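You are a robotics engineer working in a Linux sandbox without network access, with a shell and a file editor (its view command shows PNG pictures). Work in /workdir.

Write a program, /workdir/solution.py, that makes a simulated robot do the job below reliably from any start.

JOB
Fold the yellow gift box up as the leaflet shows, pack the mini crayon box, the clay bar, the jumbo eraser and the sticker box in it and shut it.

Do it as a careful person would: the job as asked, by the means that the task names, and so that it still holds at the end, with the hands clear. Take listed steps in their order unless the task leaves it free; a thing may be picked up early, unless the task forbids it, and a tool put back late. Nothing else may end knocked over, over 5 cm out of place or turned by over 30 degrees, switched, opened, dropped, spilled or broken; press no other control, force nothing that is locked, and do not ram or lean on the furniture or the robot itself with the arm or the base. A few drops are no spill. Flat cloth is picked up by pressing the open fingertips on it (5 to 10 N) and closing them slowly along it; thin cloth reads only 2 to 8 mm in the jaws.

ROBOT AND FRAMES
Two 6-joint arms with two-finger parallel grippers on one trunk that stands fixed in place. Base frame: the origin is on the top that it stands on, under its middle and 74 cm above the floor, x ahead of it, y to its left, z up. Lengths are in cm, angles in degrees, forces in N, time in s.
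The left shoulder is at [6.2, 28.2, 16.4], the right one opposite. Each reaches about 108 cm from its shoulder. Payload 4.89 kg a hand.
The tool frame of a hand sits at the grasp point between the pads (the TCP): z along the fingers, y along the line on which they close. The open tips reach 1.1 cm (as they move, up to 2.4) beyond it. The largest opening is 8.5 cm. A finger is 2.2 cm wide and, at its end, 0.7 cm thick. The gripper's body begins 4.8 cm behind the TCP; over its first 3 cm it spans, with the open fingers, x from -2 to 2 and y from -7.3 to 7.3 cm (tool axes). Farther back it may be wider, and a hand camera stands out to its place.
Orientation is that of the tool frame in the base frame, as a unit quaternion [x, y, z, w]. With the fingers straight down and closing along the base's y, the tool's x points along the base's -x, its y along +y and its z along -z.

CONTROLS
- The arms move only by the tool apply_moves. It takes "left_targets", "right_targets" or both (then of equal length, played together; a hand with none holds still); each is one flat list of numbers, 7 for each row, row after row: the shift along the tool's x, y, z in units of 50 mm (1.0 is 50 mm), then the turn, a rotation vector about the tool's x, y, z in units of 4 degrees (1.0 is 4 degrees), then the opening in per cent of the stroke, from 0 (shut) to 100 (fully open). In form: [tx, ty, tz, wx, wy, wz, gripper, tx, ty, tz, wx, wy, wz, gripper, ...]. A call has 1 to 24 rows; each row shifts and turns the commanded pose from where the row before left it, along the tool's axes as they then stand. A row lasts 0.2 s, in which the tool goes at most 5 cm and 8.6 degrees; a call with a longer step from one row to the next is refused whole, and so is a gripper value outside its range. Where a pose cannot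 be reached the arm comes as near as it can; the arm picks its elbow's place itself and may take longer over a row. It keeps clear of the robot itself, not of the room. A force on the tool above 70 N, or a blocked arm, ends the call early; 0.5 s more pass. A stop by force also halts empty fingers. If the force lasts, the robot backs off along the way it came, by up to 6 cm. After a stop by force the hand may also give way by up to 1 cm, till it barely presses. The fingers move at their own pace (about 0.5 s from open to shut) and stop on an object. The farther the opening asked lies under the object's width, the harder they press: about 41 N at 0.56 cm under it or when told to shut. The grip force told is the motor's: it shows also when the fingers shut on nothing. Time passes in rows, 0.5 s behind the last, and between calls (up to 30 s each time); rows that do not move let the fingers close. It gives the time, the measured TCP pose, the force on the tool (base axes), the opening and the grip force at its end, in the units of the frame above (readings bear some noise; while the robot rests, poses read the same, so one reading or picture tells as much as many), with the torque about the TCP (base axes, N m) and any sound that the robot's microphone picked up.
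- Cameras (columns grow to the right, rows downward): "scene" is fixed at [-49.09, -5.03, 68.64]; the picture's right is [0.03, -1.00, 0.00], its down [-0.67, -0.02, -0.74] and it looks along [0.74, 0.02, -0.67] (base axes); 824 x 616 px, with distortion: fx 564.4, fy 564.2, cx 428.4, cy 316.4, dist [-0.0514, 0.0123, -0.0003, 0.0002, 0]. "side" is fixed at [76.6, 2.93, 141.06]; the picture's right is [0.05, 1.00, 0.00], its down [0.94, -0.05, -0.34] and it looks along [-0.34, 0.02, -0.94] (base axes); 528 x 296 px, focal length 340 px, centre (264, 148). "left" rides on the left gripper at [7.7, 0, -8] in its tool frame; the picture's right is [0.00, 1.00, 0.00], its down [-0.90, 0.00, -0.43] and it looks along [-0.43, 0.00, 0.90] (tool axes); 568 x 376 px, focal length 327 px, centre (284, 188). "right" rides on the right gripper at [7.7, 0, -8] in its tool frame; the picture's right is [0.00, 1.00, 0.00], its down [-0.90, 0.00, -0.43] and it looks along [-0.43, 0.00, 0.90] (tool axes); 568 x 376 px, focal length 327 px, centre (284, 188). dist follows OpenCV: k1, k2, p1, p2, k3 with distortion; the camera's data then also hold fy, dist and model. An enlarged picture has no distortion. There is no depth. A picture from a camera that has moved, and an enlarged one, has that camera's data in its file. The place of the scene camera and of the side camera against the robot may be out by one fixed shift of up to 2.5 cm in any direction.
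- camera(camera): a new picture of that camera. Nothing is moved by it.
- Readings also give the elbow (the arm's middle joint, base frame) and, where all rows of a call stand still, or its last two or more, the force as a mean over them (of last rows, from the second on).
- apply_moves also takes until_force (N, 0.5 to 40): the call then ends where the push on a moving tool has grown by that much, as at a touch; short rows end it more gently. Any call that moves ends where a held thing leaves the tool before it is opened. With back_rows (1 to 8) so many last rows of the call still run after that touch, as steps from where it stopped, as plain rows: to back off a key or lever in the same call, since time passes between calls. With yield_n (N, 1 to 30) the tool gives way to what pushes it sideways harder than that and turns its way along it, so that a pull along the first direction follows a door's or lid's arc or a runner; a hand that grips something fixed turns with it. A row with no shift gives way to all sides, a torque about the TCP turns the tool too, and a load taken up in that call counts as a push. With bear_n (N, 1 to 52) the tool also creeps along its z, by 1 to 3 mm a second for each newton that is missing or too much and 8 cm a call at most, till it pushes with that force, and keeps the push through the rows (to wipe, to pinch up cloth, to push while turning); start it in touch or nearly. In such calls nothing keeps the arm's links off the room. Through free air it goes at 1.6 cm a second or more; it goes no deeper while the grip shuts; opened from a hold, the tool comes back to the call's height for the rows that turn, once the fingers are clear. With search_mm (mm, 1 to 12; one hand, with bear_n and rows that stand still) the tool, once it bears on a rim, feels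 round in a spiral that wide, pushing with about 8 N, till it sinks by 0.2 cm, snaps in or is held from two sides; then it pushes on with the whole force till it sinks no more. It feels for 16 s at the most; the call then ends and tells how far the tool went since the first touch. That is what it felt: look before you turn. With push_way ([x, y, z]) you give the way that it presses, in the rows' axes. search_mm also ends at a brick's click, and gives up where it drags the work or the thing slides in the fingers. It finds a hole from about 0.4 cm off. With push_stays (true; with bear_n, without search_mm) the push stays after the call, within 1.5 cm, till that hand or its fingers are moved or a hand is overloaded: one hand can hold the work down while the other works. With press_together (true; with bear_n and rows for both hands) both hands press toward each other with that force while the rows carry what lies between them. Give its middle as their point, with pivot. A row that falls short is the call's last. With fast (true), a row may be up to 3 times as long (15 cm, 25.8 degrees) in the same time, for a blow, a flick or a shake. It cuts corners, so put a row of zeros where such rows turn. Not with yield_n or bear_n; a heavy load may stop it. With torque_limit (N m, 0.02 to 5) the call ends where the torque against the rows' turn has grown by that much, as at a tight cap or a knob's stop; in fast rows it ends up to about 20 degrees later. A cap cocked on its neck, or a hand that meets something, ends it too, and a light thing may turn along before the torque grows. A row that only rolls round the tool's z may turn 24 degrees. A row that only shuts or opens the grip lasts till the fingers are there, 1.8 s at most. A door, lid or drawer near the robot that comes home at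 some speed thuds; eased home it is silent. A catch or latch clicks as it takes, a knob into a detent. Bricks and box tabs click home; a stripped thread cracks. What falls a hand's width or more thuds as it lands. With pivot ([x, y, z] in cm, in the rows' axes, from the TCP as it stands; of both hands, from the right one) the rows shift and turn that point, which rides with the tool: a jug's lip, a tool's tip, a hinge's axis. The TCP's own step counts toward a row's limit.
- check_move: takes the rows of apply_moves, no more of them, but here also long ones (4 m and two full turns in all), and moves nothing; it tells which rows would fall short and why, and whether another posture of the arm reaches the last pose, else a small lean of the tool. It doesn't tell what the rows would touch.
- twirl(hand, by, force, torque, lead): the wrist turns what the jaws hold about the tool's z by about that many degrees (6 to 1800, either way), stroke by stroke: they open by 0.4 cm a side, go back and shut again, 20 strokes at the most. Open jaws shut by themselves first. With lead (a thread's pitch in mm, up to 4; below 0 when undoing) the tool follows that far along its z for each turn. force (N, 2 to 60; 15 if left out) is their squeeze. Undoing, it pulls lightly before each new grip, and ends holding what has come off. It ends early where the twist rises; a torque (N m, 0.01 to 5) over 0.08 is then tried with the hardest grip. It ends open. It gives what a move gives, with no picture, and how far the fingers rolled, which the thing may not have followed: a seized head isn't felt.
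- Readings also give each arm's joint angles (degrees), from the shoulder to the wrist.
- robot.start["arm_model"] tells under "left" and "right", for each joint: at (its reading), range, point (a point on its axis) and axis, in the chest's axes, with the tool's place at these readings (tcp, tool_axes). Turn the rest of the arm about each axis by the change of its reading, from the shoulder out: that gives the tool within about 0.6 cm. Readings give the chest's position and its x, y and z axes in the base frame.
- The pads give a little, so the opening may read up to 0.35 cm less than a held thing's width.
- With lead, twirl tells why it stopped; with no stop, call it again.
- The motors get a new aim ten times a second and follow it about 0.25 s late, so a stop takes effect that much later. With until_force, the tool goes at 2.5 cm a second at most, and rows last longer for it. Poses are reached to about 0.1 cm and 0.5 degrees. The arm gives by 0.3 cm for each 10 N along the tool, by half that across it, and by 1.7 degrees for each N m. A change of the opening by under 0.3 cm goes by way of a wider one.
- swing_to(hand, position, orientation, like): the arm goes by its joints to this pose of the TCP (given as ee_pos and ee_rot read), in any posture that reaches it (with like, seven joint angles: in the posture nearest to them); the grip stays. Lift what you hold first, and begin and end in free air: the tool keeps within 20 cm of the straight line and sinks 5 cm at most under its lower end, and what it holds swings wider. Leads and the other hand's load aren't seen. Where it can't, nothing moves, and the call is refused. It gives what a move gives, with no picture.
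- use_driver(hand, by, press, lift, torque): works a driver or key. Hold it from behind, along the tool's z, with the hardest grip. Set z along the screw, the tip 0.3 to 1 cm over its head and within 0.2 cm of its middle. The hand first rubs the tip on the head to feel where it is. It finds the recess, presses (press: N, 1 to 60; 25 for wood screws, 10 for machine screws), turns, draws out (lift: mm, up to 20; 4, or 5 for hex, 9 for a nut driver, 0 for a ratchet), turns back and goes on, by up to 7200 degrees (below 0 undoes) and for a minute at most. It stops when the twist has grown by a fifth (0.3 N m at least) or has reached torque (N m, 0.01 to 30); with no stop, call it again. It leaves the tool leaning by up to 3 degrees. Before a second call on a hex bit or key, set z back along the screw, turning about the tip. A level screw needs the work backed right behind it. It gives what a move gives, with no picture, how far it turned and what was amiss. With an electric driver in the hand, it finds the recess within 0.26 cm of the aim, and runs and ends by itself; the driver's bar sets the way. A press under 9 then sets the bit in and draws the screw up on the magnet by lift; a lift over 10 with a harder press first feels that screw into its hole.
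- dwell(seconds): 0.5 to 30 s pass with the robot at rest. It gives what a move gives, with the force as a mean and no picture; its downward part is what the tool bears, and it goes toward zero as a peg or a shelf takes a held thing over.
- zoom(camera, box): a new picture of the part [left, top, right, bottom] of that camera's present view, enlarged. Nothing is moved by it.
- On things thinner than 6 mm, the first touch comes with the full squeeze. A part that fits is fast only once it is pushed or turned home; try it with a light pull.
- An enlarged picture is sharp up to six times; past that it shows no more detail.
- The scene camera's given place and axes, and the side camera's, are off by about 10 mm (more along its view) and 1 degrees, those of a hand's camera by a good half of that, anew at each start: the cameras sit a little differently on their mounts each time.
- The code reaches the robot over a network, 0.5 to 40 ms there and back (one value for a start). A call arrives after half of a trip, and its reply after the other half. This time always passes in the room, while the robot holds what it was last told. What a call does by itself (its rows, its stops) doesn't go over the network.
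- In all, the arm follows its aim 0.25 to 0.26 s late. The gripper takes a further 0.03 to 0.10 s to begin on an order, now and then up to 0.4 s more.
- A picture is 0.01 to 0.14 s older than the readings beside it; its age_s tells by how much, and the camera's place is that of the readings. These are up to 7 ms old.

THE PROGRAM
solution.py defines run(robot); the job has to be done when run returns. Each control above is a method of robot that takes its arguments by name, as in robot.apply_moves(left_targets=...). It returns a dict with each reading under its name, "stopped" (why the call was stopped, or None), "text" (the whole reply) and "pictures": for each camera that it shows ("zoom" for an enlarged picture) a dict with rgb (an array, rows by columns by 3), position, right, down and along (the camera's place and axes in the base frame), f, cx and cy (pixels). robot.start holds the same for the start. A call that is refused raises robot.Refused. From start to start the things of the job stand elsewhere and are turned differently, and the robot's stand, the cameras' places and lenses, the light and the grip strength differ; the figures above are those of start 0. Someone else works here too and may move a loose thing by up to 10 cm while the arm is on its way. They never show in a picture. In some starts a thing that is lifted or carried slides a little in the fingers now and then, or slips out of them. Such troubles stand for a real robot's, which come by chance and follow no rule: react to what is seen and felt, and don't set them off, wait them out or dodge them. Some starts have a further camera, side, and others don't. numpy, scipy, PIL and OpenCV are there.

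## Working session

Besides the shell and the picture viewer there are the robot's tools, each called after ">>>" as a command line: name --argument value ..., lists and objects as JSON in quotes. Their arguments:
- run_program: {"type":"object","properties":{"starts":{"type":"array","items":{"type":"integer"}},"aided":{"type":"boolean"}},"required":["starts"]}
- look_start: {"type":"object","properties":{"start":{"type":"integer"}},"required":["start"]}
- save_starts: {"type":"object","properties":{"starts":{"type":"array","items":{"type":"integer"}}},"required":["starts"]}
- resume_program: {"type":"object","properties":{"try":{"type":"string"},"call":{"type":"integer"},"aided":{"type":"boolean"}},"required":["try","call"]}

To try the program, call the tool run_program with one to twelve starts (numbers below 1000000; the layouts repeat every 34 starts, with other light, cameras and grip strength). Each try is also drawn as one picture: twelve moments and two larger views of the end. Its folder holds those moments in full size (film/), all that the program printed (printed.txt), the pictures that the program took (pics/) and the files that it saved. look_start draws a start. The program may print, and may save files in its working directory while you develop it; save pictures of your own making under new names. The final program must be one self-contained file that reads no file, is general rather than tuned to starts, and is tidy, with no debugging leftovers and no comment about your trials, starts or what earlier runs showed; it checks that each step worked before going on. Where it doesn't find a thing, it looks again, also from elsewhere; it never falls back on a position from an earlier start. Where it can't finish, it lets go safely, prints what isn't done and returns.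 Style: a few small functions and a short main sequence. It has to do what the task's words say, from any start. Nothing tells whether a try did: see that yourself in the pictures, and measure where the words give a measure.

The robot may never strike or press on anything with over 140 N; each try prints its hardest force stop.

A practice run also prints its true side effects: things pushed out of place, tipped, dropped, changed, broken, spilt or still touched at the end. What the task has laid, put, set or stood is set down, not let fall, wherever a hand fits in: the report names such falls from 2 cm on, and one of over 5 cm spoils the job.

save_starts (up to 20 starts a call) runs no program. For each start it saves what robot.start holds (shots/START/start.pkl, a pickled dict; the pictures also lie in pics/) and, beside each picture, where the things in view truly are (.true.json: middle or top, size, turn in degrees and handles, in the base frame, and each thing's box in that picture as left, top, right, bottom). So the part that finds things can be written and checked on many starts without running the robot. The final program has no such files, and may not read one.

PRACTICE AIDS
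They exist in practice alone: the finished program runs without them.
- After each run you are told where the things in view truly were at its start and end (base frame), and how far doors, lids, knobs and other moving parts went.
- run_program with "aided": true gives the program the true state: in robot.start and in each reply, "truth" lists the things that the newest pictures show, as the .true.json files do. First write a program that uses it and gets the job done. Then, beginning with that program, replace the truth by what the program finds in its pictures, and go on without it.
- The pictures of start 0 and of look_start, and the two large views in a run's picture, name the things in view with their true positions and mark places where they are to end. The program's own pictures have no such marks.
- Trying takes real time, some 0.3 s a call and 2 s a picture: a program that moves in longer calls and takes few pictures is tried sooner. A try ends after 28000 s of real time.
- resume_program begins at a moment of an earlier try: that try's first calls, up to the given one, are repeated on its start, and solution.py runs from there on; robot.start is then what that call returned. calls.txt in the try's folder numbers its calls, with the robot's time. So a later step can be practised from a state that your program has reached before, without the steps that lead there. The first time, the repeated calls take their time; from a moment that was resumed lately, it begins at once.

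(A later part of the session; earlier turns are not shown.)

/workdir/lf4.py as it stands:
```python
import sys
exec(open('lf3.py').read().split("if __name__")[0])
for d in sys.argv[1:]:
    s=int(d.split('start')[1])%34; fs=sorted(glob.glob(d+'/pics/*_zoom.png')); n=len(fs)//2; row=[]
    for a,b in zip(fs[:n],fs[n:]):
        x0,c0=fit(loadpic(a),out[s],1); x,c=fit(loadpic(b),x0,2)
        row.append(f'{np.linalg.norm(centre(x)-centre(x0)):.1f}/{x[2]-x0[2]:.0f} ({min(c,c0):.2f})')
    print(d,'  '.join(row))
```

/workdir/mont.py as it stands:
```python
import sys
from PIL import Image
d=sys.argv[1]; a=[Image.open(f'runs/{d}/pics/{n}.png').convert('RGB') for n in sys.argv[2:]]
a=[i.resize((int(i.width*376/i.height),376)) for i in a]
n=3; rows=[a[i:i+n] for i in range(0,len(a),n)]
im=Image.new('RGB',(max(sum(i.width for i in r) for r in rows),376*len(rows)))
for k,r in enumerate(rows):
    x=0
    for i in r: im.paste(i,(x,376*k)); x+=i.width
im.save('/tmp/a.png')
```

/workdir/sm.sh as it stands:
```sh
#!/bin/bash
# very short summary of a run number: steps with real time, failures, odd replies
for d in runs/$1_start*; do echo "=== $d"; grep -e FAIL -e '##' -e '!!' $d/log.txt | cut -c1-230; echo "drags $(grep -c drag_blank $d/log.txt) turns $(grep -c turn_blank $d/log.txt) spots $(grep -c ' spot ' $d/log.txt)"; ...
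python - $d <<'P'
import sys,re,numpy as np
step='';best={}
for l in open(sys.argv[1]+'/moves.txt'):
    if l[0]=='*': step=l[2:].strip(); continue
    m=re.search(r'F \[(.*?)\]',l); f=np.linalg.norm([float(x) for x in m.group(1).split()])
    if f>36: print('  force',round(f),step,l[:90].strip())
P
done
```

```bash
cd /workdir && ./sm.sh 070 2>&1 | grep -v -e 'click, click' | cut -c1-190 | grep -v -e '^ sees' -e '^ find.*Lid=9'; python lf4.py runs/070_start*; sed -n '/shut the lid/,$p' runs/070_start28/log.txt | cut -c1-200;  sed -n '/shut the lid/,/slide the/p' runs/070_start28/moves.txt | cut -c1-120; echo;  sed -n '/shut the lid/,/push the/p' runs/070_start27/moves.txt | cut -c1-120
```

```text
=== runs/070_start10
FAIL ['slide_tray:500', 'need:27'] Trouble('a finger lands on the tray')
## fail [7.6, 17.4, 0.2] 84.0 0 
FAIL ['slide_tray:500', 'need:27'] Trouble('a finger lands on the tray')
## fail [7.6, 17.4, 0.2] 84.0 0 
FAIL ['slide_tray:500', 'need:27'] Trouble('a finger lands on the tray')
## fail [7.6, 17.4, 0.2] 84.0 0 
FAIL ['slide_tray:500', 'need:27'] Trouble('a finger lands on the tray')
## fail [7.6, 17.4, 0.2] 84.0 0 
drags 0 turns 0 spots 0
=== runs/070_start17
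drags 4 turns 2 spots 8
=== runs/070_start19
drags 2 turns 0 spots 8
=== runs/070_start2
drags 2 turns 2 spots 8
=== runs/070_start21
drags 4 turns 1 spots 8
=== runs/070_start24
drags 5 turns 1 spots 8
=== runs/070_start27
drags 3 turns 0 spots 8
=== runs/070_start28
  !! 431 t849 ['stopped in row 3 (left hand): the held thing left the tool; the commanded pose is now the measured one']
  !! 435 t863 ['stopped in row 3 (left hand): the held thing left the tool; the commanded pose is now the measured one']
drags 4 turns 1 spots 9
 find 441 shut box [47.32 -0.93  7.63] err [-0.07  0.08] -0.4 F=89 I=84 Lbe=89 Lfe=90 Lw=90 Ls=90 Lid=40 Tk=57 Rw=94 T=95 
=== runs/070_start29
  !! 384 t751 ['stopped in row 3 (right hand): the held thing left the tool; the commanded pose is now the measured one']
FAIL ['pack:860', 'carry:852', 'travel:185', 'follow:152', 'need:27'] Trouble('the right hand was stopped (stopped in row 3 (right hand): the held thing left the tool; the commanded pose is 
## fail [47.6, -2.3, 0.2] 4.0 0 B=38 Lbe=88 Lfe=90 Lw=91 Ls=90 Tk=57 Rbe=90 T=87
drags 5 turns 1 spots 9
=== runs/070_start31
drags 4 turns 1 spots 9
=== runs/070_start4
drags 3 turns 2 spots 8
=== runs/070_start5
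drags 3 turns 0 spots 8
runs/070_start10 0.5/-0 (0.56)  0.1/0 (0.93)
runs/070_start17 0.0/0 (0.81)  0.0/-0 (0.77)
runs/070_start19 0.4/-1 (0.66)  0.0/0 (0.65)
runs/070_start2 2.2/-8 (0.80)  1.3/-4 (0.59)
runs/070_start21 5.5/-7 (0.59)  3.3/-5 (0.63)
runs/070_start24 0.0/-0 (0.87)  0.0/0 (0.93)
runs/070_start27 2.2/-3 (0.84)  2.1/-3 (0.86)
runs/070_start28 2.0/-5 (0.79)  2.0/-5 (0.64)
runs/070_start29 2.2/-5 (0.89)  2.7/0 (0.65)
runs/070_start31 2.5/-5 (0.66)  3.9/-4 (0.45)
runs/070_start4 3.4/-4 (0.88)  3.5/-4 (0.83)
runs/070_start5 4.1/-9 (0.62)  3.9/-7 (0.67)
* shut the lid @ 420 853s
swing_lid @ 425 863s
  !! 431 t849 ['stopped in row 3 (left hand): the held thing left the tool; the commanded pose is now the measured one']
  dwell 433 [-2.7, 0.2, 6.6] [2.2, -0.2, 19.2]
  !! 435 t863 ['stopped in row 3 (left hand): the held thing left the tool; the commanded pose is now the measured one']
 find 441 shut box [47.32 -0.93  7.63] err [-0.07  0.08] -0.4 F=89 I=84 Lbe=89 Lfe=90 Lw=90 Ls=90 Lid=40 Tk=57 Rw=94 T=95 
 sees [-0.11]  B=47 I=84 Lbe=89 Lfe=90 Lw=90 Ls=90 Lid=40 Tk=57 Rw=94 T=95
  q1 [26.9, 59.7]
* push the box aside @ 444 916s
 sees [-0.15 -0.14 -0.14 -0.16] HIDDEN F=89 I=84 Lfe=90 Ls=90 Tk=57 Rfe=90 Rw=94 Rs=90 T=95
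  q1 [27.3, 35.4]
* slide the tray back @ 454 932s
 find 457 tray [ 33.43 -28.21   3.93] err [-0.07 -0.01] -0.1 F=89 I=84 Lfe=90 Tk=57 Rbe=89 Rfe=90 Rw=94 Rs=90 T=95 
 find 470 tray [40.81 -4.51 82.21] err [-0.02  0.09] 0.2 F=89 I=84 Lfe=90 Ls=90 Rbe=89 Rfe=90 Rw=94 Rs=90 T=95 
  q1 [27.1, 55.3]
* shut the lid
421 t826 r 24 tip [ 4.83 -6.51 20.36] F [ 0.1  0.2 -0.1] gap 0.0 
422 t829 r 12 tip [ 7.39 -5.64 17.1 ] F [-0.  -0.3 -0.5] gap 0.0 
423 t831 r 9 tip [ 7.51 -5.71  5.49] F [ 0.1  0.5 -0.5] gap 0.0 
424 t832 r 7 tip [ 7.38 -5.8   5.08] F [-0.4 -0.3  0.4] gap 0.0 stopped in row 4 (right hand): the force on the tool cha
425 t834 r 4 tip [ 7.52 -5.74  4.94] F [-1.7 -2.2 17.6] gap 0.0 
426 t836 l 9 tip [-25.13   3.51  17.  ] F [0.4 0.5 0.2] gap 0.0 
427 t838 l 4 tip [-24.7    3.36   8.06] F [0.1 0.1 0.2] gap 0.0 
428 t841 l 13 tip [ 0.63  3.59 12.95] F [-0.5  0.5  0.5] gap 0.0 
429 t843 l 7 tip [ 3.36  3.52 12.77] F [-1.1  0.3  1.2] gap 3.51 
430 t848 l 24 tip [4.47 3.56 7.12] F [-2.1  2.1  6.2] gap 3.71 
431 t849 l 13 tip [4.48 3.5  7.27] F [-0.2 -1.1  2.9] gap 3.55 stopped in row 3 (left hand): the held thing left the too
432 t852 l 13 tip [4.75 3.42 5.95] F [-3.   0.3  6.9] gap 5.36 
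434 t862 r 3 tip [ 7.24 -5.82 16.25] F [ 0.   0.  -0.1] gap 0.0 
435 t863 l 3 tip [4.89 3.4  8.49] F [ 1.1 -0.2  0.3] gap 3.8 stopped in row 3 (left hand): the held thing left the tool;
436 t865 l 8 tip [-1.53 32.23 19.47] F [ 0.2 -0.2  0. ] gap 0.0 
437 t866 r 1 tip [ 7.32 -5.85 16.96] F [-0.5 -0.5 -0.2] gap 0.0 
438 t871 r 24 tip [ 2.44 -7.18 23.38] F [-0.5  0.6  0.3] gap 0.0 
439 t874 r 12 tip [-0.08 -7.77 26.75] F [-0.1 -0.2  1.4] gap 0.0 
442 t878 r 15 tip [-2.24 -6.43 18.47] F [ 0.4 -0.6 -0.4] gap 0.0 
* push the box aside
445 t882 r 7 tip [-12.52 -31.93  27.49] F [ 1.3  0.4 -0.8] gap 0.0 
446 t884 l 10 tip [10.33  0.19 18.  ] F [-0.3  0.6  0.7] gap 7.51 
447 t887 l 10 tip [10.18 -0.15  1.76] F [ 0.  -1.4  0. ] gap 7.51 
448 t892 l 24 tip [-18.52  12.66   1.62] F [-0.6  0.1 -0.1] gap 7.51 
449 t893 l 4 tip [-14.68   9.87   1.58] F [-0.7  0.4 -0.3] gap 7.51 
450 t895 l 4 tip [-14.64  10.13  17.1 ] F [-0.  -0.8 -0.5] gap 7.51 
451 t896 l 6 tip [ 0.86 31.13 19.37] F [0.2 0.4 0.3] gap 0.01 
452 t899 r 7 tip [-3.23 -3.65 25.38] F [0.1 0.1 0.5] gap 0.0 
* slide the tray back

* shut the lid
392 t771 r 24 tip [ 4.88 -6.21 20.46] F [ 0.5 -0.5 -0.5] gap 0.02 
393 t774 r 12 tip [ 7.33 -5.52 17.34] F [0.4 0.3 0.3] gap 0.02 
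394 t776 r 9 tip [ 7.48 -5.67  5.44] F [ 0.2  0.6 -0.4] gap 0.02 
395 t777 r 7 tip [ 7.49 -5.67  5.02] F [-0.4 -0.6  1.1] gap 0.02 stopped in row 4 (right hand): the force on the tool ch
396 t779 r 4 tip [ 7.58 -5.65  4.86] F [-0.8  0.1 16.2] gap 0.02 
397 t781 l 9 tip [-24.92   3.66  16.88] F [ 0.1 -0.6 -0.6] gap 0.01 
398 t782 l 3 tip [-24.83   3.45   8.  ] F [-0.1 -0.7 -0.1] gap 0.01 
399 t785 l 13 tip [ 0.66  3.52 13.26] F [-0.6 -0.3  0.6] gap 0.01 
400 t787 l 7 tip [ 3.35  3.45 12.79] F [-1.5  0.2  0.5] gap 3.56 
401 t792 l 24 tip [4.38 3.59 6.87] F [ 0.9 -0.3  0.8] gap 3.56 
402 t796 l 14 tip [4.83 3.49 5.38] F [0.5 0.3 1.6] gap 3.53 
404 t805 r 3 tip [ 7.42 -5.65 16.14] F [-0.4 -0.4 -0.9] gap 0.02 
405 t806 l 3 tip [ 4.86  3.46 17.05] F [-0.7  0.6  0.1] gap 3.53 
406 t808 l 7 tip [-1.8  33.01 19.64] F [-0.2  0.3 -0.7] gap 0.0 
407 t809 r 1 tip [ 7.43 -5.63 17.02] F [-0.1 -0.2  0. ] gap 0.02 
408 t814 r 24 tip [ 2.49 -6.99 23.54] F [-0.3  0.   0. ] gap 0.02 
409 t817 r 12 tip [ 0.06 -7.75 26.89] F [ 0.3 -0.1  0.4] gap 0.02 
412 t822 r 15 tip [-2.37 -6.08 18.47] F [ 0.5 -0.5 -0.2] gap 0.02 
* push the box aside
```

View /workdir/runs/070_start28/film.png

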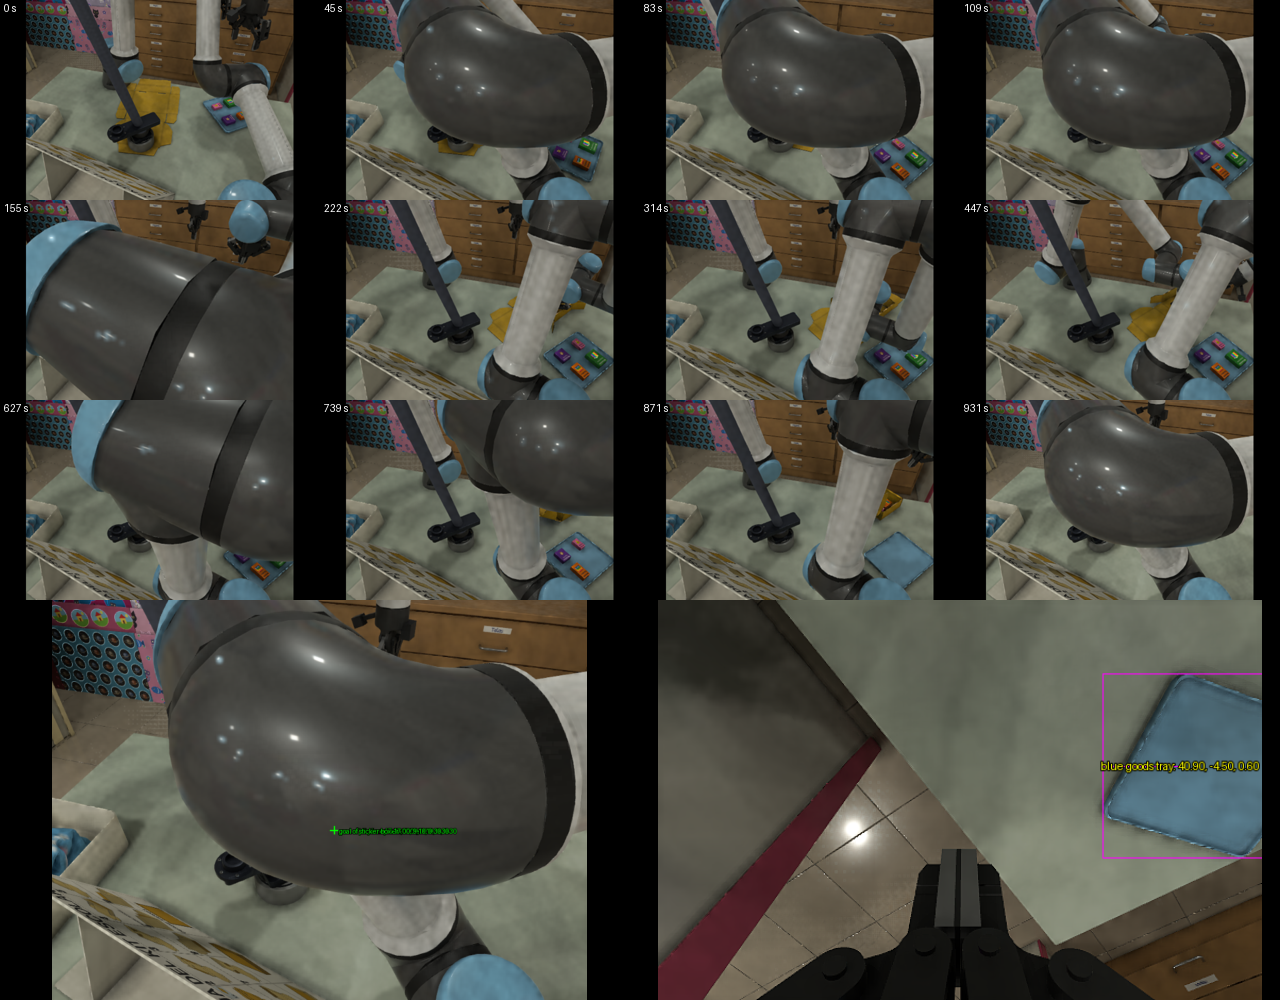

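```bash
cd /workdir && sed -n '/tip the box back/,/shut the lid/p' runs/070_start28/log.txt | cut -c1-170; ls runs/070_start28/pics | grep png | tail -12 | tr '\n' ' '; python mont.py 070_start28 $(ls runs/070_start28/pics | grep right.png | tail -7 | head -4 | sed 's/.png//')
```

```text
* tip the box back @ 338 709s
 sees [-0.15]  F=89 I=89 Lbe=90 Lfe=90 Lw=92 Ls=90 Tk=57 Rfe=90 Rs=90 T=90
take_side_wall @ 341 711s
 find 353 open box [47.59 -2.2   3.97] err [-0.11 -0.09] -0.0 B=38 F=89 I=89 Lbe=90 Lfe=90 Lw=91 Ls=90 Tk=57 T=90 
  q1 [26.8, 28.6]
* pack the mini crayon box @ 353 731s
 spot 356 mini crayon box [ 38.07 -31.71  93.99] err [-0.21  0.05] -0.0
 find 369 open box [47.6  -2.19  3.94] err [-0.11 -0.08] -0.1 B=38 F=89 I=89 Lbe=90 Lfe=90 Lw=91 Ls=90 Tk=57 T=90 
 spot 369 mini crayon box None 
 spot 372 mini crayon box [44.4   0.11  3.58] err [-0.2   0.02] -0.4
  q1 [29.5, -1.6]
* pack the clay bar @ 372 764s
 spot 375 clay bar [ 29.01 -32.41  94.29] err [-0.2   0.11] -0.7
 find 388 open box [47.65 -2.23  3.82] err [-0.05 -0.03] -0.2 B=38 F=89 I=89 Lbe=90 Lfe=90 Lw=91 Ls=90 Tk=57 T=90 
 spot 388 clay bar [49.93 -6.48  3.81] err [ 0.02 -0.18] -0.2
  q1 [22.2, -1.6]
* pack the jumbo eraser @ 388 795s
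 spot 391 jumbo eraser [ 37.47 -23.88  94.09] err [-0.08 -0.06] 0.1
 find 404 open box [47.69 -2.36  3.81] err [-0.02 -0.06] -0.2 B=38 F=89 I=89 Lbe=90 Lfe=90 Lw=91 Ls=90 Tk=57 T=90 
 spot 404 jumbo eraser [44.5  -7.31  2.49] err [-0.   -0.11] -0.5
  q1 [23.6, -1.6]
* pack the sticker box @ 404 827s
 spot 407 sticker box [ 28.61 -24.54  93.81] err [-0.03  0.09] -0.2
 find 420 open box [47.74 -2.14  4.27] err [-0.07 -0.03] 0.3 B=38 F=89 I=89 Lbe=90 Lfe=90 Lw=91 Ls=90 Tk=57 T=90 
 spot 420 sticker box [50.06  1.15  3.81] err [-0.03  0.05] -0.2
  q1 [28.8, -1.6]
* shut the lid @ 420 853s
440_right.png 454_right.png 457_right.png 470_right.png 493_right.png 496_right.png 506_right.png 509_right.png 523_right.png 525_zoom.png 526_zoom.png 527_scene.png 
```

View /tmp/a.png

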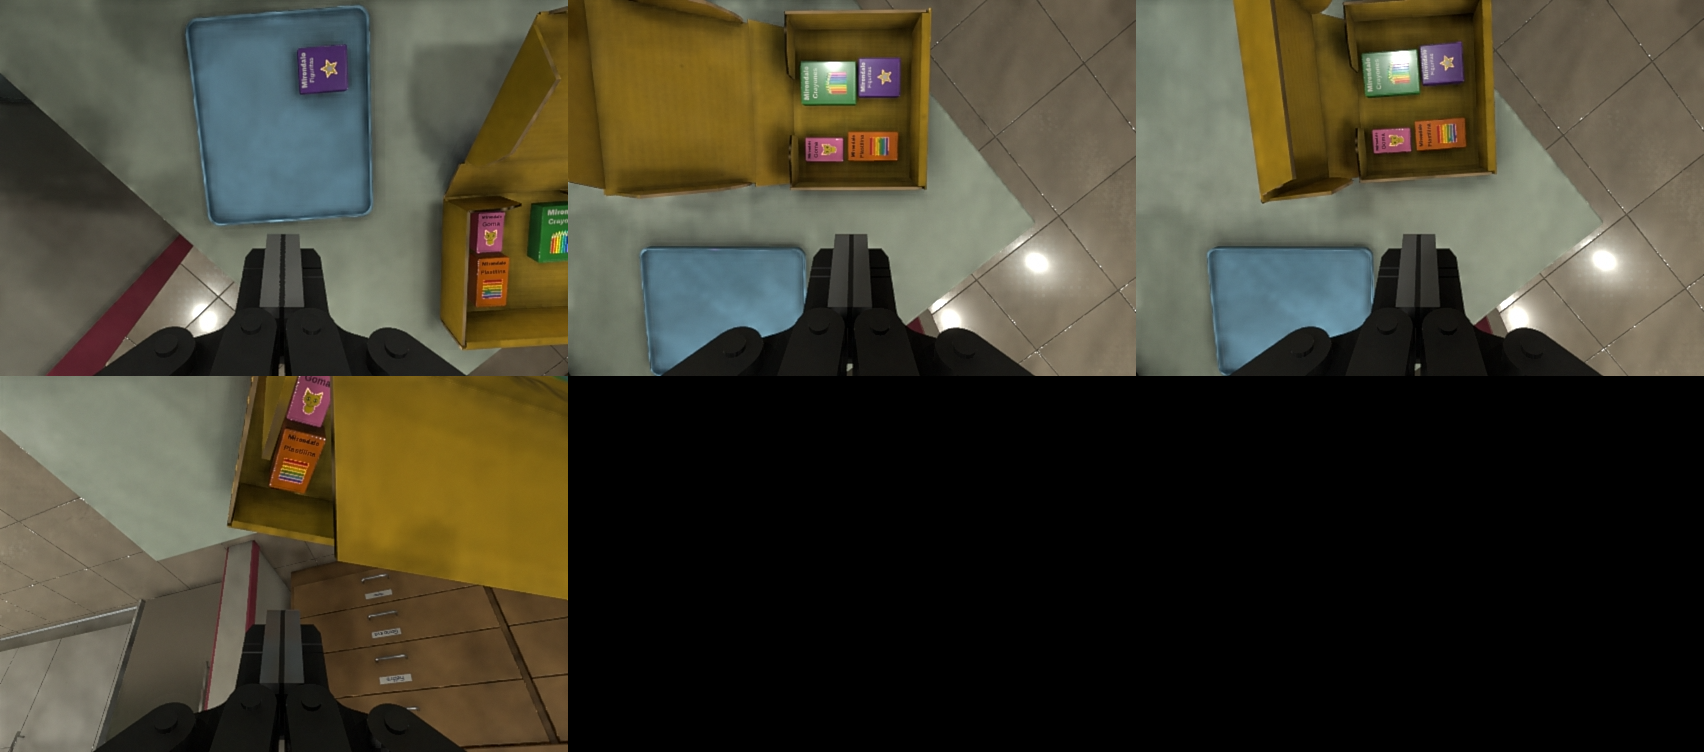

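```bash
cd /workdir; ls; wc -l src/*.py; cat src/a_base.py
```

```text
cmrows.pkl
col.py
d29.py
dev.py
dry.py
ed.py
fitcol.py
flo.py
kin.py
lay.py
leaf.py
lf.pkl
lf.py
lf2.py
lf3.py
lf4.py
lg.sh
lib.py
lib0.py
lib_aided.py
mk.sh
mont.py
o1.py
o2.py
o3.py
o4.py
pics
res.sh
runs
shots
sm.sh
solution.py
src
src_044
src_052
src_054
src_057
src_063
src_064
src_067
src_069
start0
survey.py
t1.py
t2.py
t3.py
t4.py
t_q1.py
t_roll.py
t_settle.py
t_side.py
tr.py
util.py
vt.py
where.py
  225 src/a_base.py
  206 src/b_vision.py
  376 src/c_moves.py
  174 src/d_pack.py
  981 total
"""Fold the flat gift box as its leaflet shows, pack the four goods and shut it.

Lengths are in cm and angles in degrees. In the box's own frame u points from the
middle of the base panel to the front wall, v to the left of that and z up.
"""
import re
from collections import namedtuple
from contextlib import suppress
from functools import partial

import cv2
import numpy as np
from scipy.optimize import least_squares
from scipy.spatial.transform import Rotation

UP = np.array([0.0, 0.0, 1.0])
STROKE = 8.5
GIVE = .03  # cm for each newton along the tool


class Trouble(Exception):
    """A step did not work."""


def need(condition, complaint):
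    if not condition:
        raise Trouble(complaint)


# ---------------------------------------------------------------- geometry

def unit(angle):
    return np.array([np.cos(np.radians(angle)), np.sin(np.radians(angle)), 0.0])


def wrap(angle, middle=0.0, period=360.0):
    return (angle - middle + period / 2) % period - period / 2 + middle


def about(axis, angle):
    return Rotation.from_rotvec(np.multiply(axis, angle), degrees=True).as_matrix()


def stance(yaw, towards=0.0, lean=0.0):
    """Fingers down, camera on the side opposite to yaw, wrist leaning towards a direction."""
    return about(unit(towards + 90), lean) @ about(UP, yaw) @ np.diag([-1.0, 1.0, -1.0])


def yaw_and_lean(rotation):
    """The inverse of stance, with the lean as a rotation vector."""
    axis = np.cross(UP, -rotation[:, 2])
    lean = axis / (np.linalg.norm(axis) + 1e-12) * np.degrees(np.arccos(np.clip(-rotation[2, 2], -1, 1)))
    back = -(about(lean, -1) @ rotation)[:, 0]
    return np.degrees(np.arctan2(back[1], back[0])), lean


def tip_length(opening):
    """How far the fingertips reach beyond the TCP."""
    return np.interp(opening / STROKE, [0, .15, .3, .5, .75, 1], [2.39, 2.45, 2.4, 2.22, 1.79, 1.1])


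def lowest_corner(rotation):
    """The point of the shut fingertips that touches a level face first, in tool axes."""
    drop = -rotation[2, :2]
    return np.sign(drop) * (abs(drop) > .02) * [1.1, .42]


def clear_of_leaflet(position, rotation):
    """The nearest place for the right hand at which its shoulder, swinging backwards, spares the leaflet."""
    wrist = position - rotation[:, 2] * 24.2 - [6, -42, 0]
    return position - unit(117) * max(wrist @ unit(117) - 13.4, 0)


class Frame:
    """Where a thing lies on the table."""

    def __init__(self, x, y, angle):
        self.pose = np.array([x, y, angle], float)
        self.origin, self.angle, self.axes = np.array([x, y, 0.0]), angle, about(UP, angle)

    def world(self, points):
        return self.origin + np.asarray(points, float) @ self.axes.T

    def local(self, points):
        return (np.asarray(points, float) - self.origin) @ self.axes

    def towards(self, other):
        """The frames on the way to another one."""
        return [Frame(*pose) for pose in np.linspace(self.pose, other.pose, 10)]

    def reach(self, point, rotation, opening=0.0, spot=(0, 0)):
        """The waypoint that puts a spot of the fingertips (tool x, y) on a point of this frame."""
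        rotation = self.axes @ rotation
        return self.world(point) - rotation @ [*spot, tip_length(opening)], rotation, opening


# ---------------------------------------------------------------- arms

class Arm:
    """One arm. A waypoint is (TCP position, rotation matrix, opening)."""

    def __init__(self, robot, name, middle_yaw, rest):
        self.robot, self.name, self.middle_yaw, self.rest_pose = robot, name, middle_yaw, rest
        self.reply = robot.start
        self.aim = (*self.pose(), min(STROKE, self.gap()))
        self.headroom, self.heard, self.holding = 9.0, '', False

    def pose(self):
        return (np.array(self.reply[self.name + '_ee_pos']),
                Rotation.from_quat(self.reply[self.name + '_ee_rot']).as_matrix())

    def force(self):
        return np.array(self.reply[self.name + '_ft_force'])

    def gap(self):
        return self.reply[self.name + '_finger_gap']

    def tip(self, spot=(0, 0)):
        position, rotation = self.pose()
        return position + rotation @ [*spot, tip_length(self.aim[2])]

    def rows(self, path, step, turn):
        """Cut a path into rows for apply_moves, each with the waypoint at which it ends."""
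        position, rotation, _ = self.aim
        for goal, facing, opening in path:
            swing = Rotation.from_matrix(rotation.T @ facing).as_rotvec(degrees=True)
            count = int(np.ceil(max(np.linalg.norm(goal - position) / step, np.linalg.norm(swing) / turn, 1e-3)))
            shift, swing = (goal - position) / count, swing / count
            for _ in range(count):
                row = [*(rotation.T @ shift / 5), *(swing / 4), np.clip(opening / STROKE * 100, 0, 100)]
                position, rotation = position + shift, rotation @ about(swing, 1)
                yield row, (position, rotation, opening)

    def follow(self, path, step=4.5, turn=8.0, **options):
        """Go along the waypoints. With until_force, tells whether the hand touched something."""
        rows = list(self.rows(path, step, turn))
        for first in range(0, len(rows), 24):
            batch = rows[first:first + 24]
            targets = [float(number) for row, _ in batch for number in row]
            self.reply = self.robot.apply_moves(**{self.name + '_targets': targets}, **options)
            self.aim = batch[-1][1]
            self.heard += str(self.reply.get('heard', ''))
            short = 'out of reach' in self.reply['text']
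            free = first + 24 >= len(rows) and np.linalg.norm(self.force()) < 1.6
            if free or short or self.reply['stopped'] or 'bear_n' in options:
                self.aim = (*self.pose(), self.aim[2])
            need(not short, f'the {self.name} arm cannot reach its pose')
            if 'left the tool' in str(self.reply['stopped']) and not self.holding:  # card slid off a finger
                done = first + int(re.search(r'row (\d+)', self.reply['stopped'])[1])
                return self.follow([waypoint for _, waypoint in rows[done:]], step, turn, **options)
            if self.reply['stopped']:
                need('until_force' in options, f'the {self.name} hand was stopped ({self.reply["stopped"]})')
                return True
        return False

    def shift(self, by, **options):
        return self.follow([(self.aim[0] + by, *self.aim[1:])], **options)

    def grip(self, opening):
        self.holding = False
        self.follow([(*self.aim[:2], opening)] * 2)

    def check_hold(self, name, thinnest, thickest):
        self.holding = thinnest < self.gap() < thickest
        need(self.holding, f'the {name} is not in the jaws')

    def wait(self, seconds):
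        self.reply = self.robot.dwell(seconds=seconds)

    def allow_for_load(self):
        """The arm gives under a load, so its aim lies that much lower than the hand."""
        self.aim = (self.pose()[0] - UP * self.force()[2] * GIVE, *self.aim[1:])

    def rise(self, further=0.0):
        lift = self.headroom + further - self.tip()[2]
        if lift > .3:
            self.shift(UP * lift)

    def travel(self, waypoint):
        """A straight move through free air, with the wrist turning the way its joint allows."""
        (yaw0, lean0), (yaw1, lean1) = yaw_and_lean(self.aim[1]), yaw_and_lean(waypoint[1])
        yaw0, yaw1 = wrap(yaw0, self.middle_yaw), wrap(yaw1, self.middle_yaw)
        start, way = self.aim[0], waypoint[0] - self.aim[0]
        count = int(np.ceil(max(np.hypot(yaw1 - yaw0, np.linalg.norm(lean1 - lean0)) / 7.5, np.linalg.norm(way) / 4.4, 1)))
        self.follow([(start + way * t, about(lean0 + (lean1 - lean0) * t, 1) @ stance(yaw0 + (yaw1 - yaw0) * t),
                      waypoint[2]) for t in np.arange(1, count + 1) / count])

    def approach(self, waypoint):
        """Rise, pass over everything and come straight down on the waypoint, slowly at the end for accuracy."""
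        position, rotation, opening = waypoint
        self.rise()
        self.travel((position + UP * max(0, self.headroom + 2.4 - position[2]), rotation, opening))
        self.follow([(position + UP * above, rotation, opening) for above in (2, 1.5, 1, .6, .3, 0)], step=3)

    def turn_elbow_up(self):
        """An arm that faces backwards with its elbow down stands up, turns about its foot and bends forwards."""
        side, facing = 1 if self.name == 'left' else -1, self.reply[self.name + '_joint angles'][0]
        for turn, shoulder, elbow in ((facing, -25, 50), (0, -25, 50), (0, 0, 90)) if facing < -80 else ():
            up, ahead, _ = 42.5 * unit(shoulder) + 39.2 * unit(shoulder + elbow)
            position = [6, side * 42, up - 7.8] + about(UP, -side * turn) @ [ahead + 10, -side * 13.4, 0]
            self.reply = self.robot.swing_to(hand=self.name, position=position.tolist(), orientation=[0, 1, 0, 0],
                                             like=[turn, shoulder, 0, elbow, shoulder + elbow, 90, turn])
            self.aim = (*self.pose(), self.aim[2])

    def rest(self):
        self.rise()
        if np.linalg.norm(self.aim[0] - self.rest_pose[0]) > 1:
            self.travel(self.rest_pose)

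    def let_go(self):
        self.holding = False
        if self.gap() > self.aim[2] + .15:
            self.grip(self.gap() + 2)
        self.rise(5)

    def bear(self, newtons, stay=True):
        self.follow([self.aim] * 4, bear_n=newtons, push_stays=stay, push_way=list(self.aim[1].T @ -UP))

    def hold(self, frame, point, rotation, newtons, spot=None, stay=True):
        """Press the shut fingertips on a point and keep them there."""
        spot = lowest_corner(rotation) if spot is None else spot
        self.approach(frame.reach(np.add(point, UP * .8), rotation, 0, spot))
        self.shift(UP * -1.7, step=.25, until_force=2)
        self.bear(newtons, stay)
        need(abs(self.tip(spot)[2] - point[2]) < .6, f'the {self.name} hand did not come to bear on the card')
```

```bash
cd /workdir; cat src/b_vision.py
```

```text
# ---------------------------------------------------------------- shapes and colours

def mirrored(half):
    return np.array(half + [(u, -v) for u, v in reversed(half)], float)


def oblong(length, width):
    return mirrored([(length / 2, width / 2), (-length / 2, width / 2)])


class Shape:
    """An anticlockwise outline at one height, and points with normals on those sides of it that show."""

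    def __init__(self, name, outline, height, colour, shows=lambda u, v: True):
        self.name, self.outline, self.height, self.colour = name, outline, height, colour
        points, normals = [], []
        for a, b in zip(outline, np.roll(outline, -1, axis=0)):
            length = np.linalg.norm(b - a)
            if shows(*(a + b) / 2):
                for along in np.arange(.6, length - .59, .6):
                    points.append([*(a + (b - a) * along / length), height])
                    normals.append([(b - a)[1] / length, (a - b)[0] / length, 0])
        self.points, self.normals = np.array(points), np.array(normals)


def yellow(rgb):
    """Above zero on the card."""
    return (np.minimum(rgb[..., 0], rgb[..., 1]) - rgb[..., 2]) / (rgb.sum(-1) + 20) - .16


def blue(rgb):
    """Above zero on the tray."""
    return (rgb[..., 2] - rgb[..., 0]) / (rgb.sum(-1) + 20) - .055


INNER_WALL_EDGE = [(17.4, 8.05), (12.6, 8.3)]
SIDE_EDGE = [(12.9, 8.85), (12.9, 12.2), (11.2, 13.25), (6.9, 13.25), (6.8, 13.45),
             (-6.8, 13.45), (-6.9, 13.25), (-10.4, 13.25), (-12.3, 12.15), (-12.3, 8.85)]
LID_EDGE = [(-12.5, 8.3), (-13.1, 9.6), (-14.6, 10.9), (-16.8, 12.1), (-22.95, 12.1), (-24.4, 8.3),
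            (-25.2, 8.3), (-25.2, 7.6), (-29.15, 6.5)]
BLANK = Shape('flat box', mirrored(INNER_WALL_EDGE + SIDE_EDGE + LID_EDGE), .3, yellow)
STRIP = Shape('box', BLANK.outline, .3, yellow, lambda u, v: not -12.6 < u < 14)
LID = Shape('lid', BLANK.outline, .3, yellow, lambda u, v: u < -12.6)
RIM = Shape('open box', oblong(14.6, 17.1), 5.0, yellow, lambda u, v: u > -1)
SHUT = Shape('shut box', oblong(14.6, 17.1), 5.1, yellow)
TRAY = Shape('tray', oblong(20, 17), 1.2, blue)

Good = namedtuple('Good', 'name length width hues place')  # place: u of its middle, v of its outer side
GOODS = [Good('mini crayon box', 6.0, 4.5, (105, 165), (-3.0, 4.8)),
         Good('clay bar', 5.5, 3.2, (3, 30), (2.1, -6.0)),
         Good('jumbo eraser', 4.2, 2.6, (312, 355), (-3.6, -5.9)),
         Good('sticker box', 4.5, 4.0, (245, 300), (2.9, 5.1))]
TABLE_TINT = np.array([.95, 1, .905])
FINGERS_IN_PICTURE = np.array([(228, 212), (340, 212), (355, 285), (425, 285), (530, 376), (38, 376), (143, 285), (213, 285)])


# ---------------------------------------------------------------- seeing

class View:
    """One picture of a hand camera. A mounting error is three shifts, three turns and a change of focal length."""

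    def __init__(self, picture, balance):
        self.picture = picture
        self.rgb = np.float32(picture['rgb'] * balance)
        cv2.fillPoly(self.rgb, [FINGERS_IN_PICTURE], (0, 0, 0))

    def camera(self, error):
        axes = np.array([self.picture[name] for name in ('right', 'down', 'along')], float).T
        return (self.picture['position'] + axes @ error[:3], axes @ about(error[3:6], 1),
                self.picture['f'] * (1 + error[6]), np.array([self.picture['cx'], self.picture['cy']]))

    def pixels(self, points, error):
        position, axes, focal, centre = self.camera(error)
        rays = (points - position) @ axes
        return centre + focal * rays[..., :2] / np.maximum(rays[..., 2:], 1e-3)

    def ground(self, pixels, height, error):
        position, axes, focal, centre = self.camera(error)
        rays = np.c_[(pixels - centre) / focal, np.ones(len(pixels))] @ axes.T
        return position + rays * (height - position[2]) / rays[:, 2:]

    def colours(self, points, error):
        """The colours at a two-dimensional array of points; black where they are not in view."""
        pixels = (self.pixels(points, error) - .5).astype(np.float32)
        return cv2.remap(self.rgb, pixels[..., 0], pixels[..., 1], cv2.INTER_LINEAR)


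def grid(centre, radius, height, pitch):
    steps = np.arange(-radius, radius + pitch / 2, pitch)
    x, y = np.meshgrid(centre[0] + steps, centre[1] + steps)
    return np.dstack([x, y, np.full_like(x, height)])


class Eye:
    """The right hand's camera. It learns its mounting error from the flat things of known size that it sees."""

    SPREAD = np.array([.5, .5, .5, .5, .5, .5, .005])

    def __init__(self, arm):
        self.arm, self.error, self.balance, self.sightings, self.view = arm, np.zeros(7), np.ones(3), [], None

    def look(self, x, y, height, yaw, tilt):
        """A picture from a camera position. At a tilt of 25 it looks straight down; less shows more behind the fingers."""
        rotation = stance(yaw, yaw, tilt)
        position = np.array([x, y, height]) - rotation @ [7.7, 0, -8]
        self.arm.rise()
        self.arm.travel((clear_of_leaflet(position, rotation), rotation, 0))
        self.arm.wait(.5)
        self.view = View(self.arm.robot.camera(camera=self.arm.name)['pictures'][self.arm.name], self.balance)
        return self.view

    def balance_on_table(self):
        """Take out the colour cast by the table, which fills most of the space between the arms."""
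        rgb = self.view.colours(grid((22, -10), 18, 0, 1), self.error)
        rgb = rgb[rgb[..., 1] > 30]
        self.balance = self.balance * TABLE_TINT / np.median(rgb / rgb[:, 1:2], axis=0)

    def search(self, view, shape, angles):
        """The rough frame in which most of a shape's sides have its colour within and none without, or None."""
        pitch, half = .5, int(np.linalg.norm(shape.outline, axis=1).max() + 3) * 2
        centre = view.ground(np.array([[view.picture['cx'], view.picture['cy']]]), 0, self.error)[0]
        points = grid(centre, 28 + half * pitch, shape.height, pitch)
        rgb = view.colours(points, self.error)
        votes = np.float32(np.where(shape.colour(rgb) > 0, 1, -1) * (rgb.max(-1) > 30))
        best = (.25, None)
        for angle in angles:
            pattern = np.zeros((2 * half + 1,) * 2, np.float32)
            for off in (-2, -1.5, -1, -.5, .5, 1, 1.5, 2):
                column, row, _ = np.int32(np.round(Frame(0, 0, angle).world(shape.points + off * shape.normals) / pitch)).T
                np.add.at(pattern, (row + half, column + half), -np.sign(off) / len(row) / 8)
            _, score, _, (column, row) = cv2.minMaxLoc(cv2.matchTemplate(votes, pattern, cv2.TM_CCORR))
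            if score > best[0]:
                best = (score, Frame(*points[row + half, column + half, :2], angle))
        return best[1]

    def edges(self, view, shape, frame, span):
        """Where the shape's sides really are in the picture: the indices of its points, and their pixels."""
        offsets = np.arange(-span - .5, span + .51, .05)
        lines = frame.world(shape.points[:, None] + offsets[:, None] * shape.normals[:, None])
        rgb = view.colours(lines, self.error)
        level, light = shape.colour(rgb), rgb.sum(-1)
        found, places = [], []
        for i in range(len(lines)):
            steps = [k for k in range(10, len(offsets) - 11) if level[i, k] > 0 >= level[i, k + 1]
                     and level[i, k - 10:k].min() > 0 > level[i, k + 2:k + 11].max()
                     and light[i, k + 10] > .6 * light[i, k - 10]]
            if steps:
                k = min(steps, key=lambda k: abs(offsets[k]))
                found.append(i)
                places.append(lines[i, k] + (lines[i, k + 1] - lines[i, k]) * level[i, k] / (level[i, k] - level[i, k + 1]))
        return found, view.pixels(np.reshape(places, (-1, 3)), self.error)

    @staticmethod
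    def misfit(sighting, pose, error):
        shape, traces = sighting
        return np.concatenate([((Frame(*pose).local(view.ground(pixels, shape.height, error)) - shape.points[found])
                                * shape.normals[found]).sum(1) for view, found, pixels in traces]) / .15

    def fit(self, views, shape, frame, learn=False):
        """The exact frame of a shape from a rough one, or None if it is not there."""
        for span in (1.6, .8, .4):
            sighting = (shape, [(view, *self.edges(view, shape, frame, span)) for view in views])
            if sum(len(found) for _, found, _ in sighting[1]) < .35 * len(shape.points):
                return None
            known = (self.sightings if learn else []) + [(sighting, frame.pose)]
            before, spread = (np.zeros(7), self.SPREAD) if learn else (self.error, self.SPREAD * 1e-3)

            def residuals(x):
                misfits = [self.misfit(seen, pose, before + x[:7] * spread)
                           for (seen, _), pose in zip(known, x[7:].reshape(-1, 3))]
                return np.concatenate([x[:7], *(.5 * m / (1 + m * m) ** .25 for m in misfits)])

            x = least_squares(residuals, np.r_[(self.error - before) / spread, np.ravel([pose for _, pose in known])]).x
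            self.error, frame = before + x[:7] * spread, Frame(*x[-3:])
        if learn:
            self.sightings = self.sightings[-3:] + [(sighting, frame.pose)]
        return frame

    def find(self, shape, angles, *places, tilt=20, learn=False):
        """The frame of a shape as seen from these camera places, or else from others near them."""
        for detour in ([0, 0, 0, 0], [3, -4, 7, 0], [7, 2, 4, 20]):
            views = [self.look(*np.add(place, detour), tilt) for place in places]
            frame = self.search(views[0], shape, angles)
            frame = frame and self.fit(views, shape, frame, learn)
            if frame:
                return frame
        raise Trouble(f'the {shape.name} is not to be seen')

    def sees_card(self, frame, *points):
        """Whether the last picture shows card at any of these points."""
        return (yellow(self.view.colours(frame.world([points]), self.error)) > 0).any()

    def spot(self, good):
        """The frame of one of the goods, if the last picture shows all of its top."""
        points = grid(self.view.picture['position'], 22, 1.4, .1)
        hue, saturation, light = cv2.split(cv2.cvtColor(self.view.colours(points, self.error), cv2.COLOR_RGB2HSV))
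        mask = np.uint8((good.hues[0] < hue) & (hue < good.hues[1]) & (saturation > .2) & (light > 25))
        mask = cv2.morphologyEx(mask, cv2.MORPH_OPEN, np.ones((3, 3)))
        for contour in cv2.findContours(mask, cv2.RETR_EXTERNAL, cv2.CHAIN_APPROX_SIMPLE)[0]:
            (x, y), size, angle = cv2.minAreaRect(np.float32(points[contour[:, 0, 1], contour[:, 0, 0], :2]))
            excess = np.sort(size) - [good.width, good.length]
            if -.5 < excess.min() and excess.max() < .9:
                return Frame(x, y, angle + 90 * (size[0] < size[1]))
        return None
```

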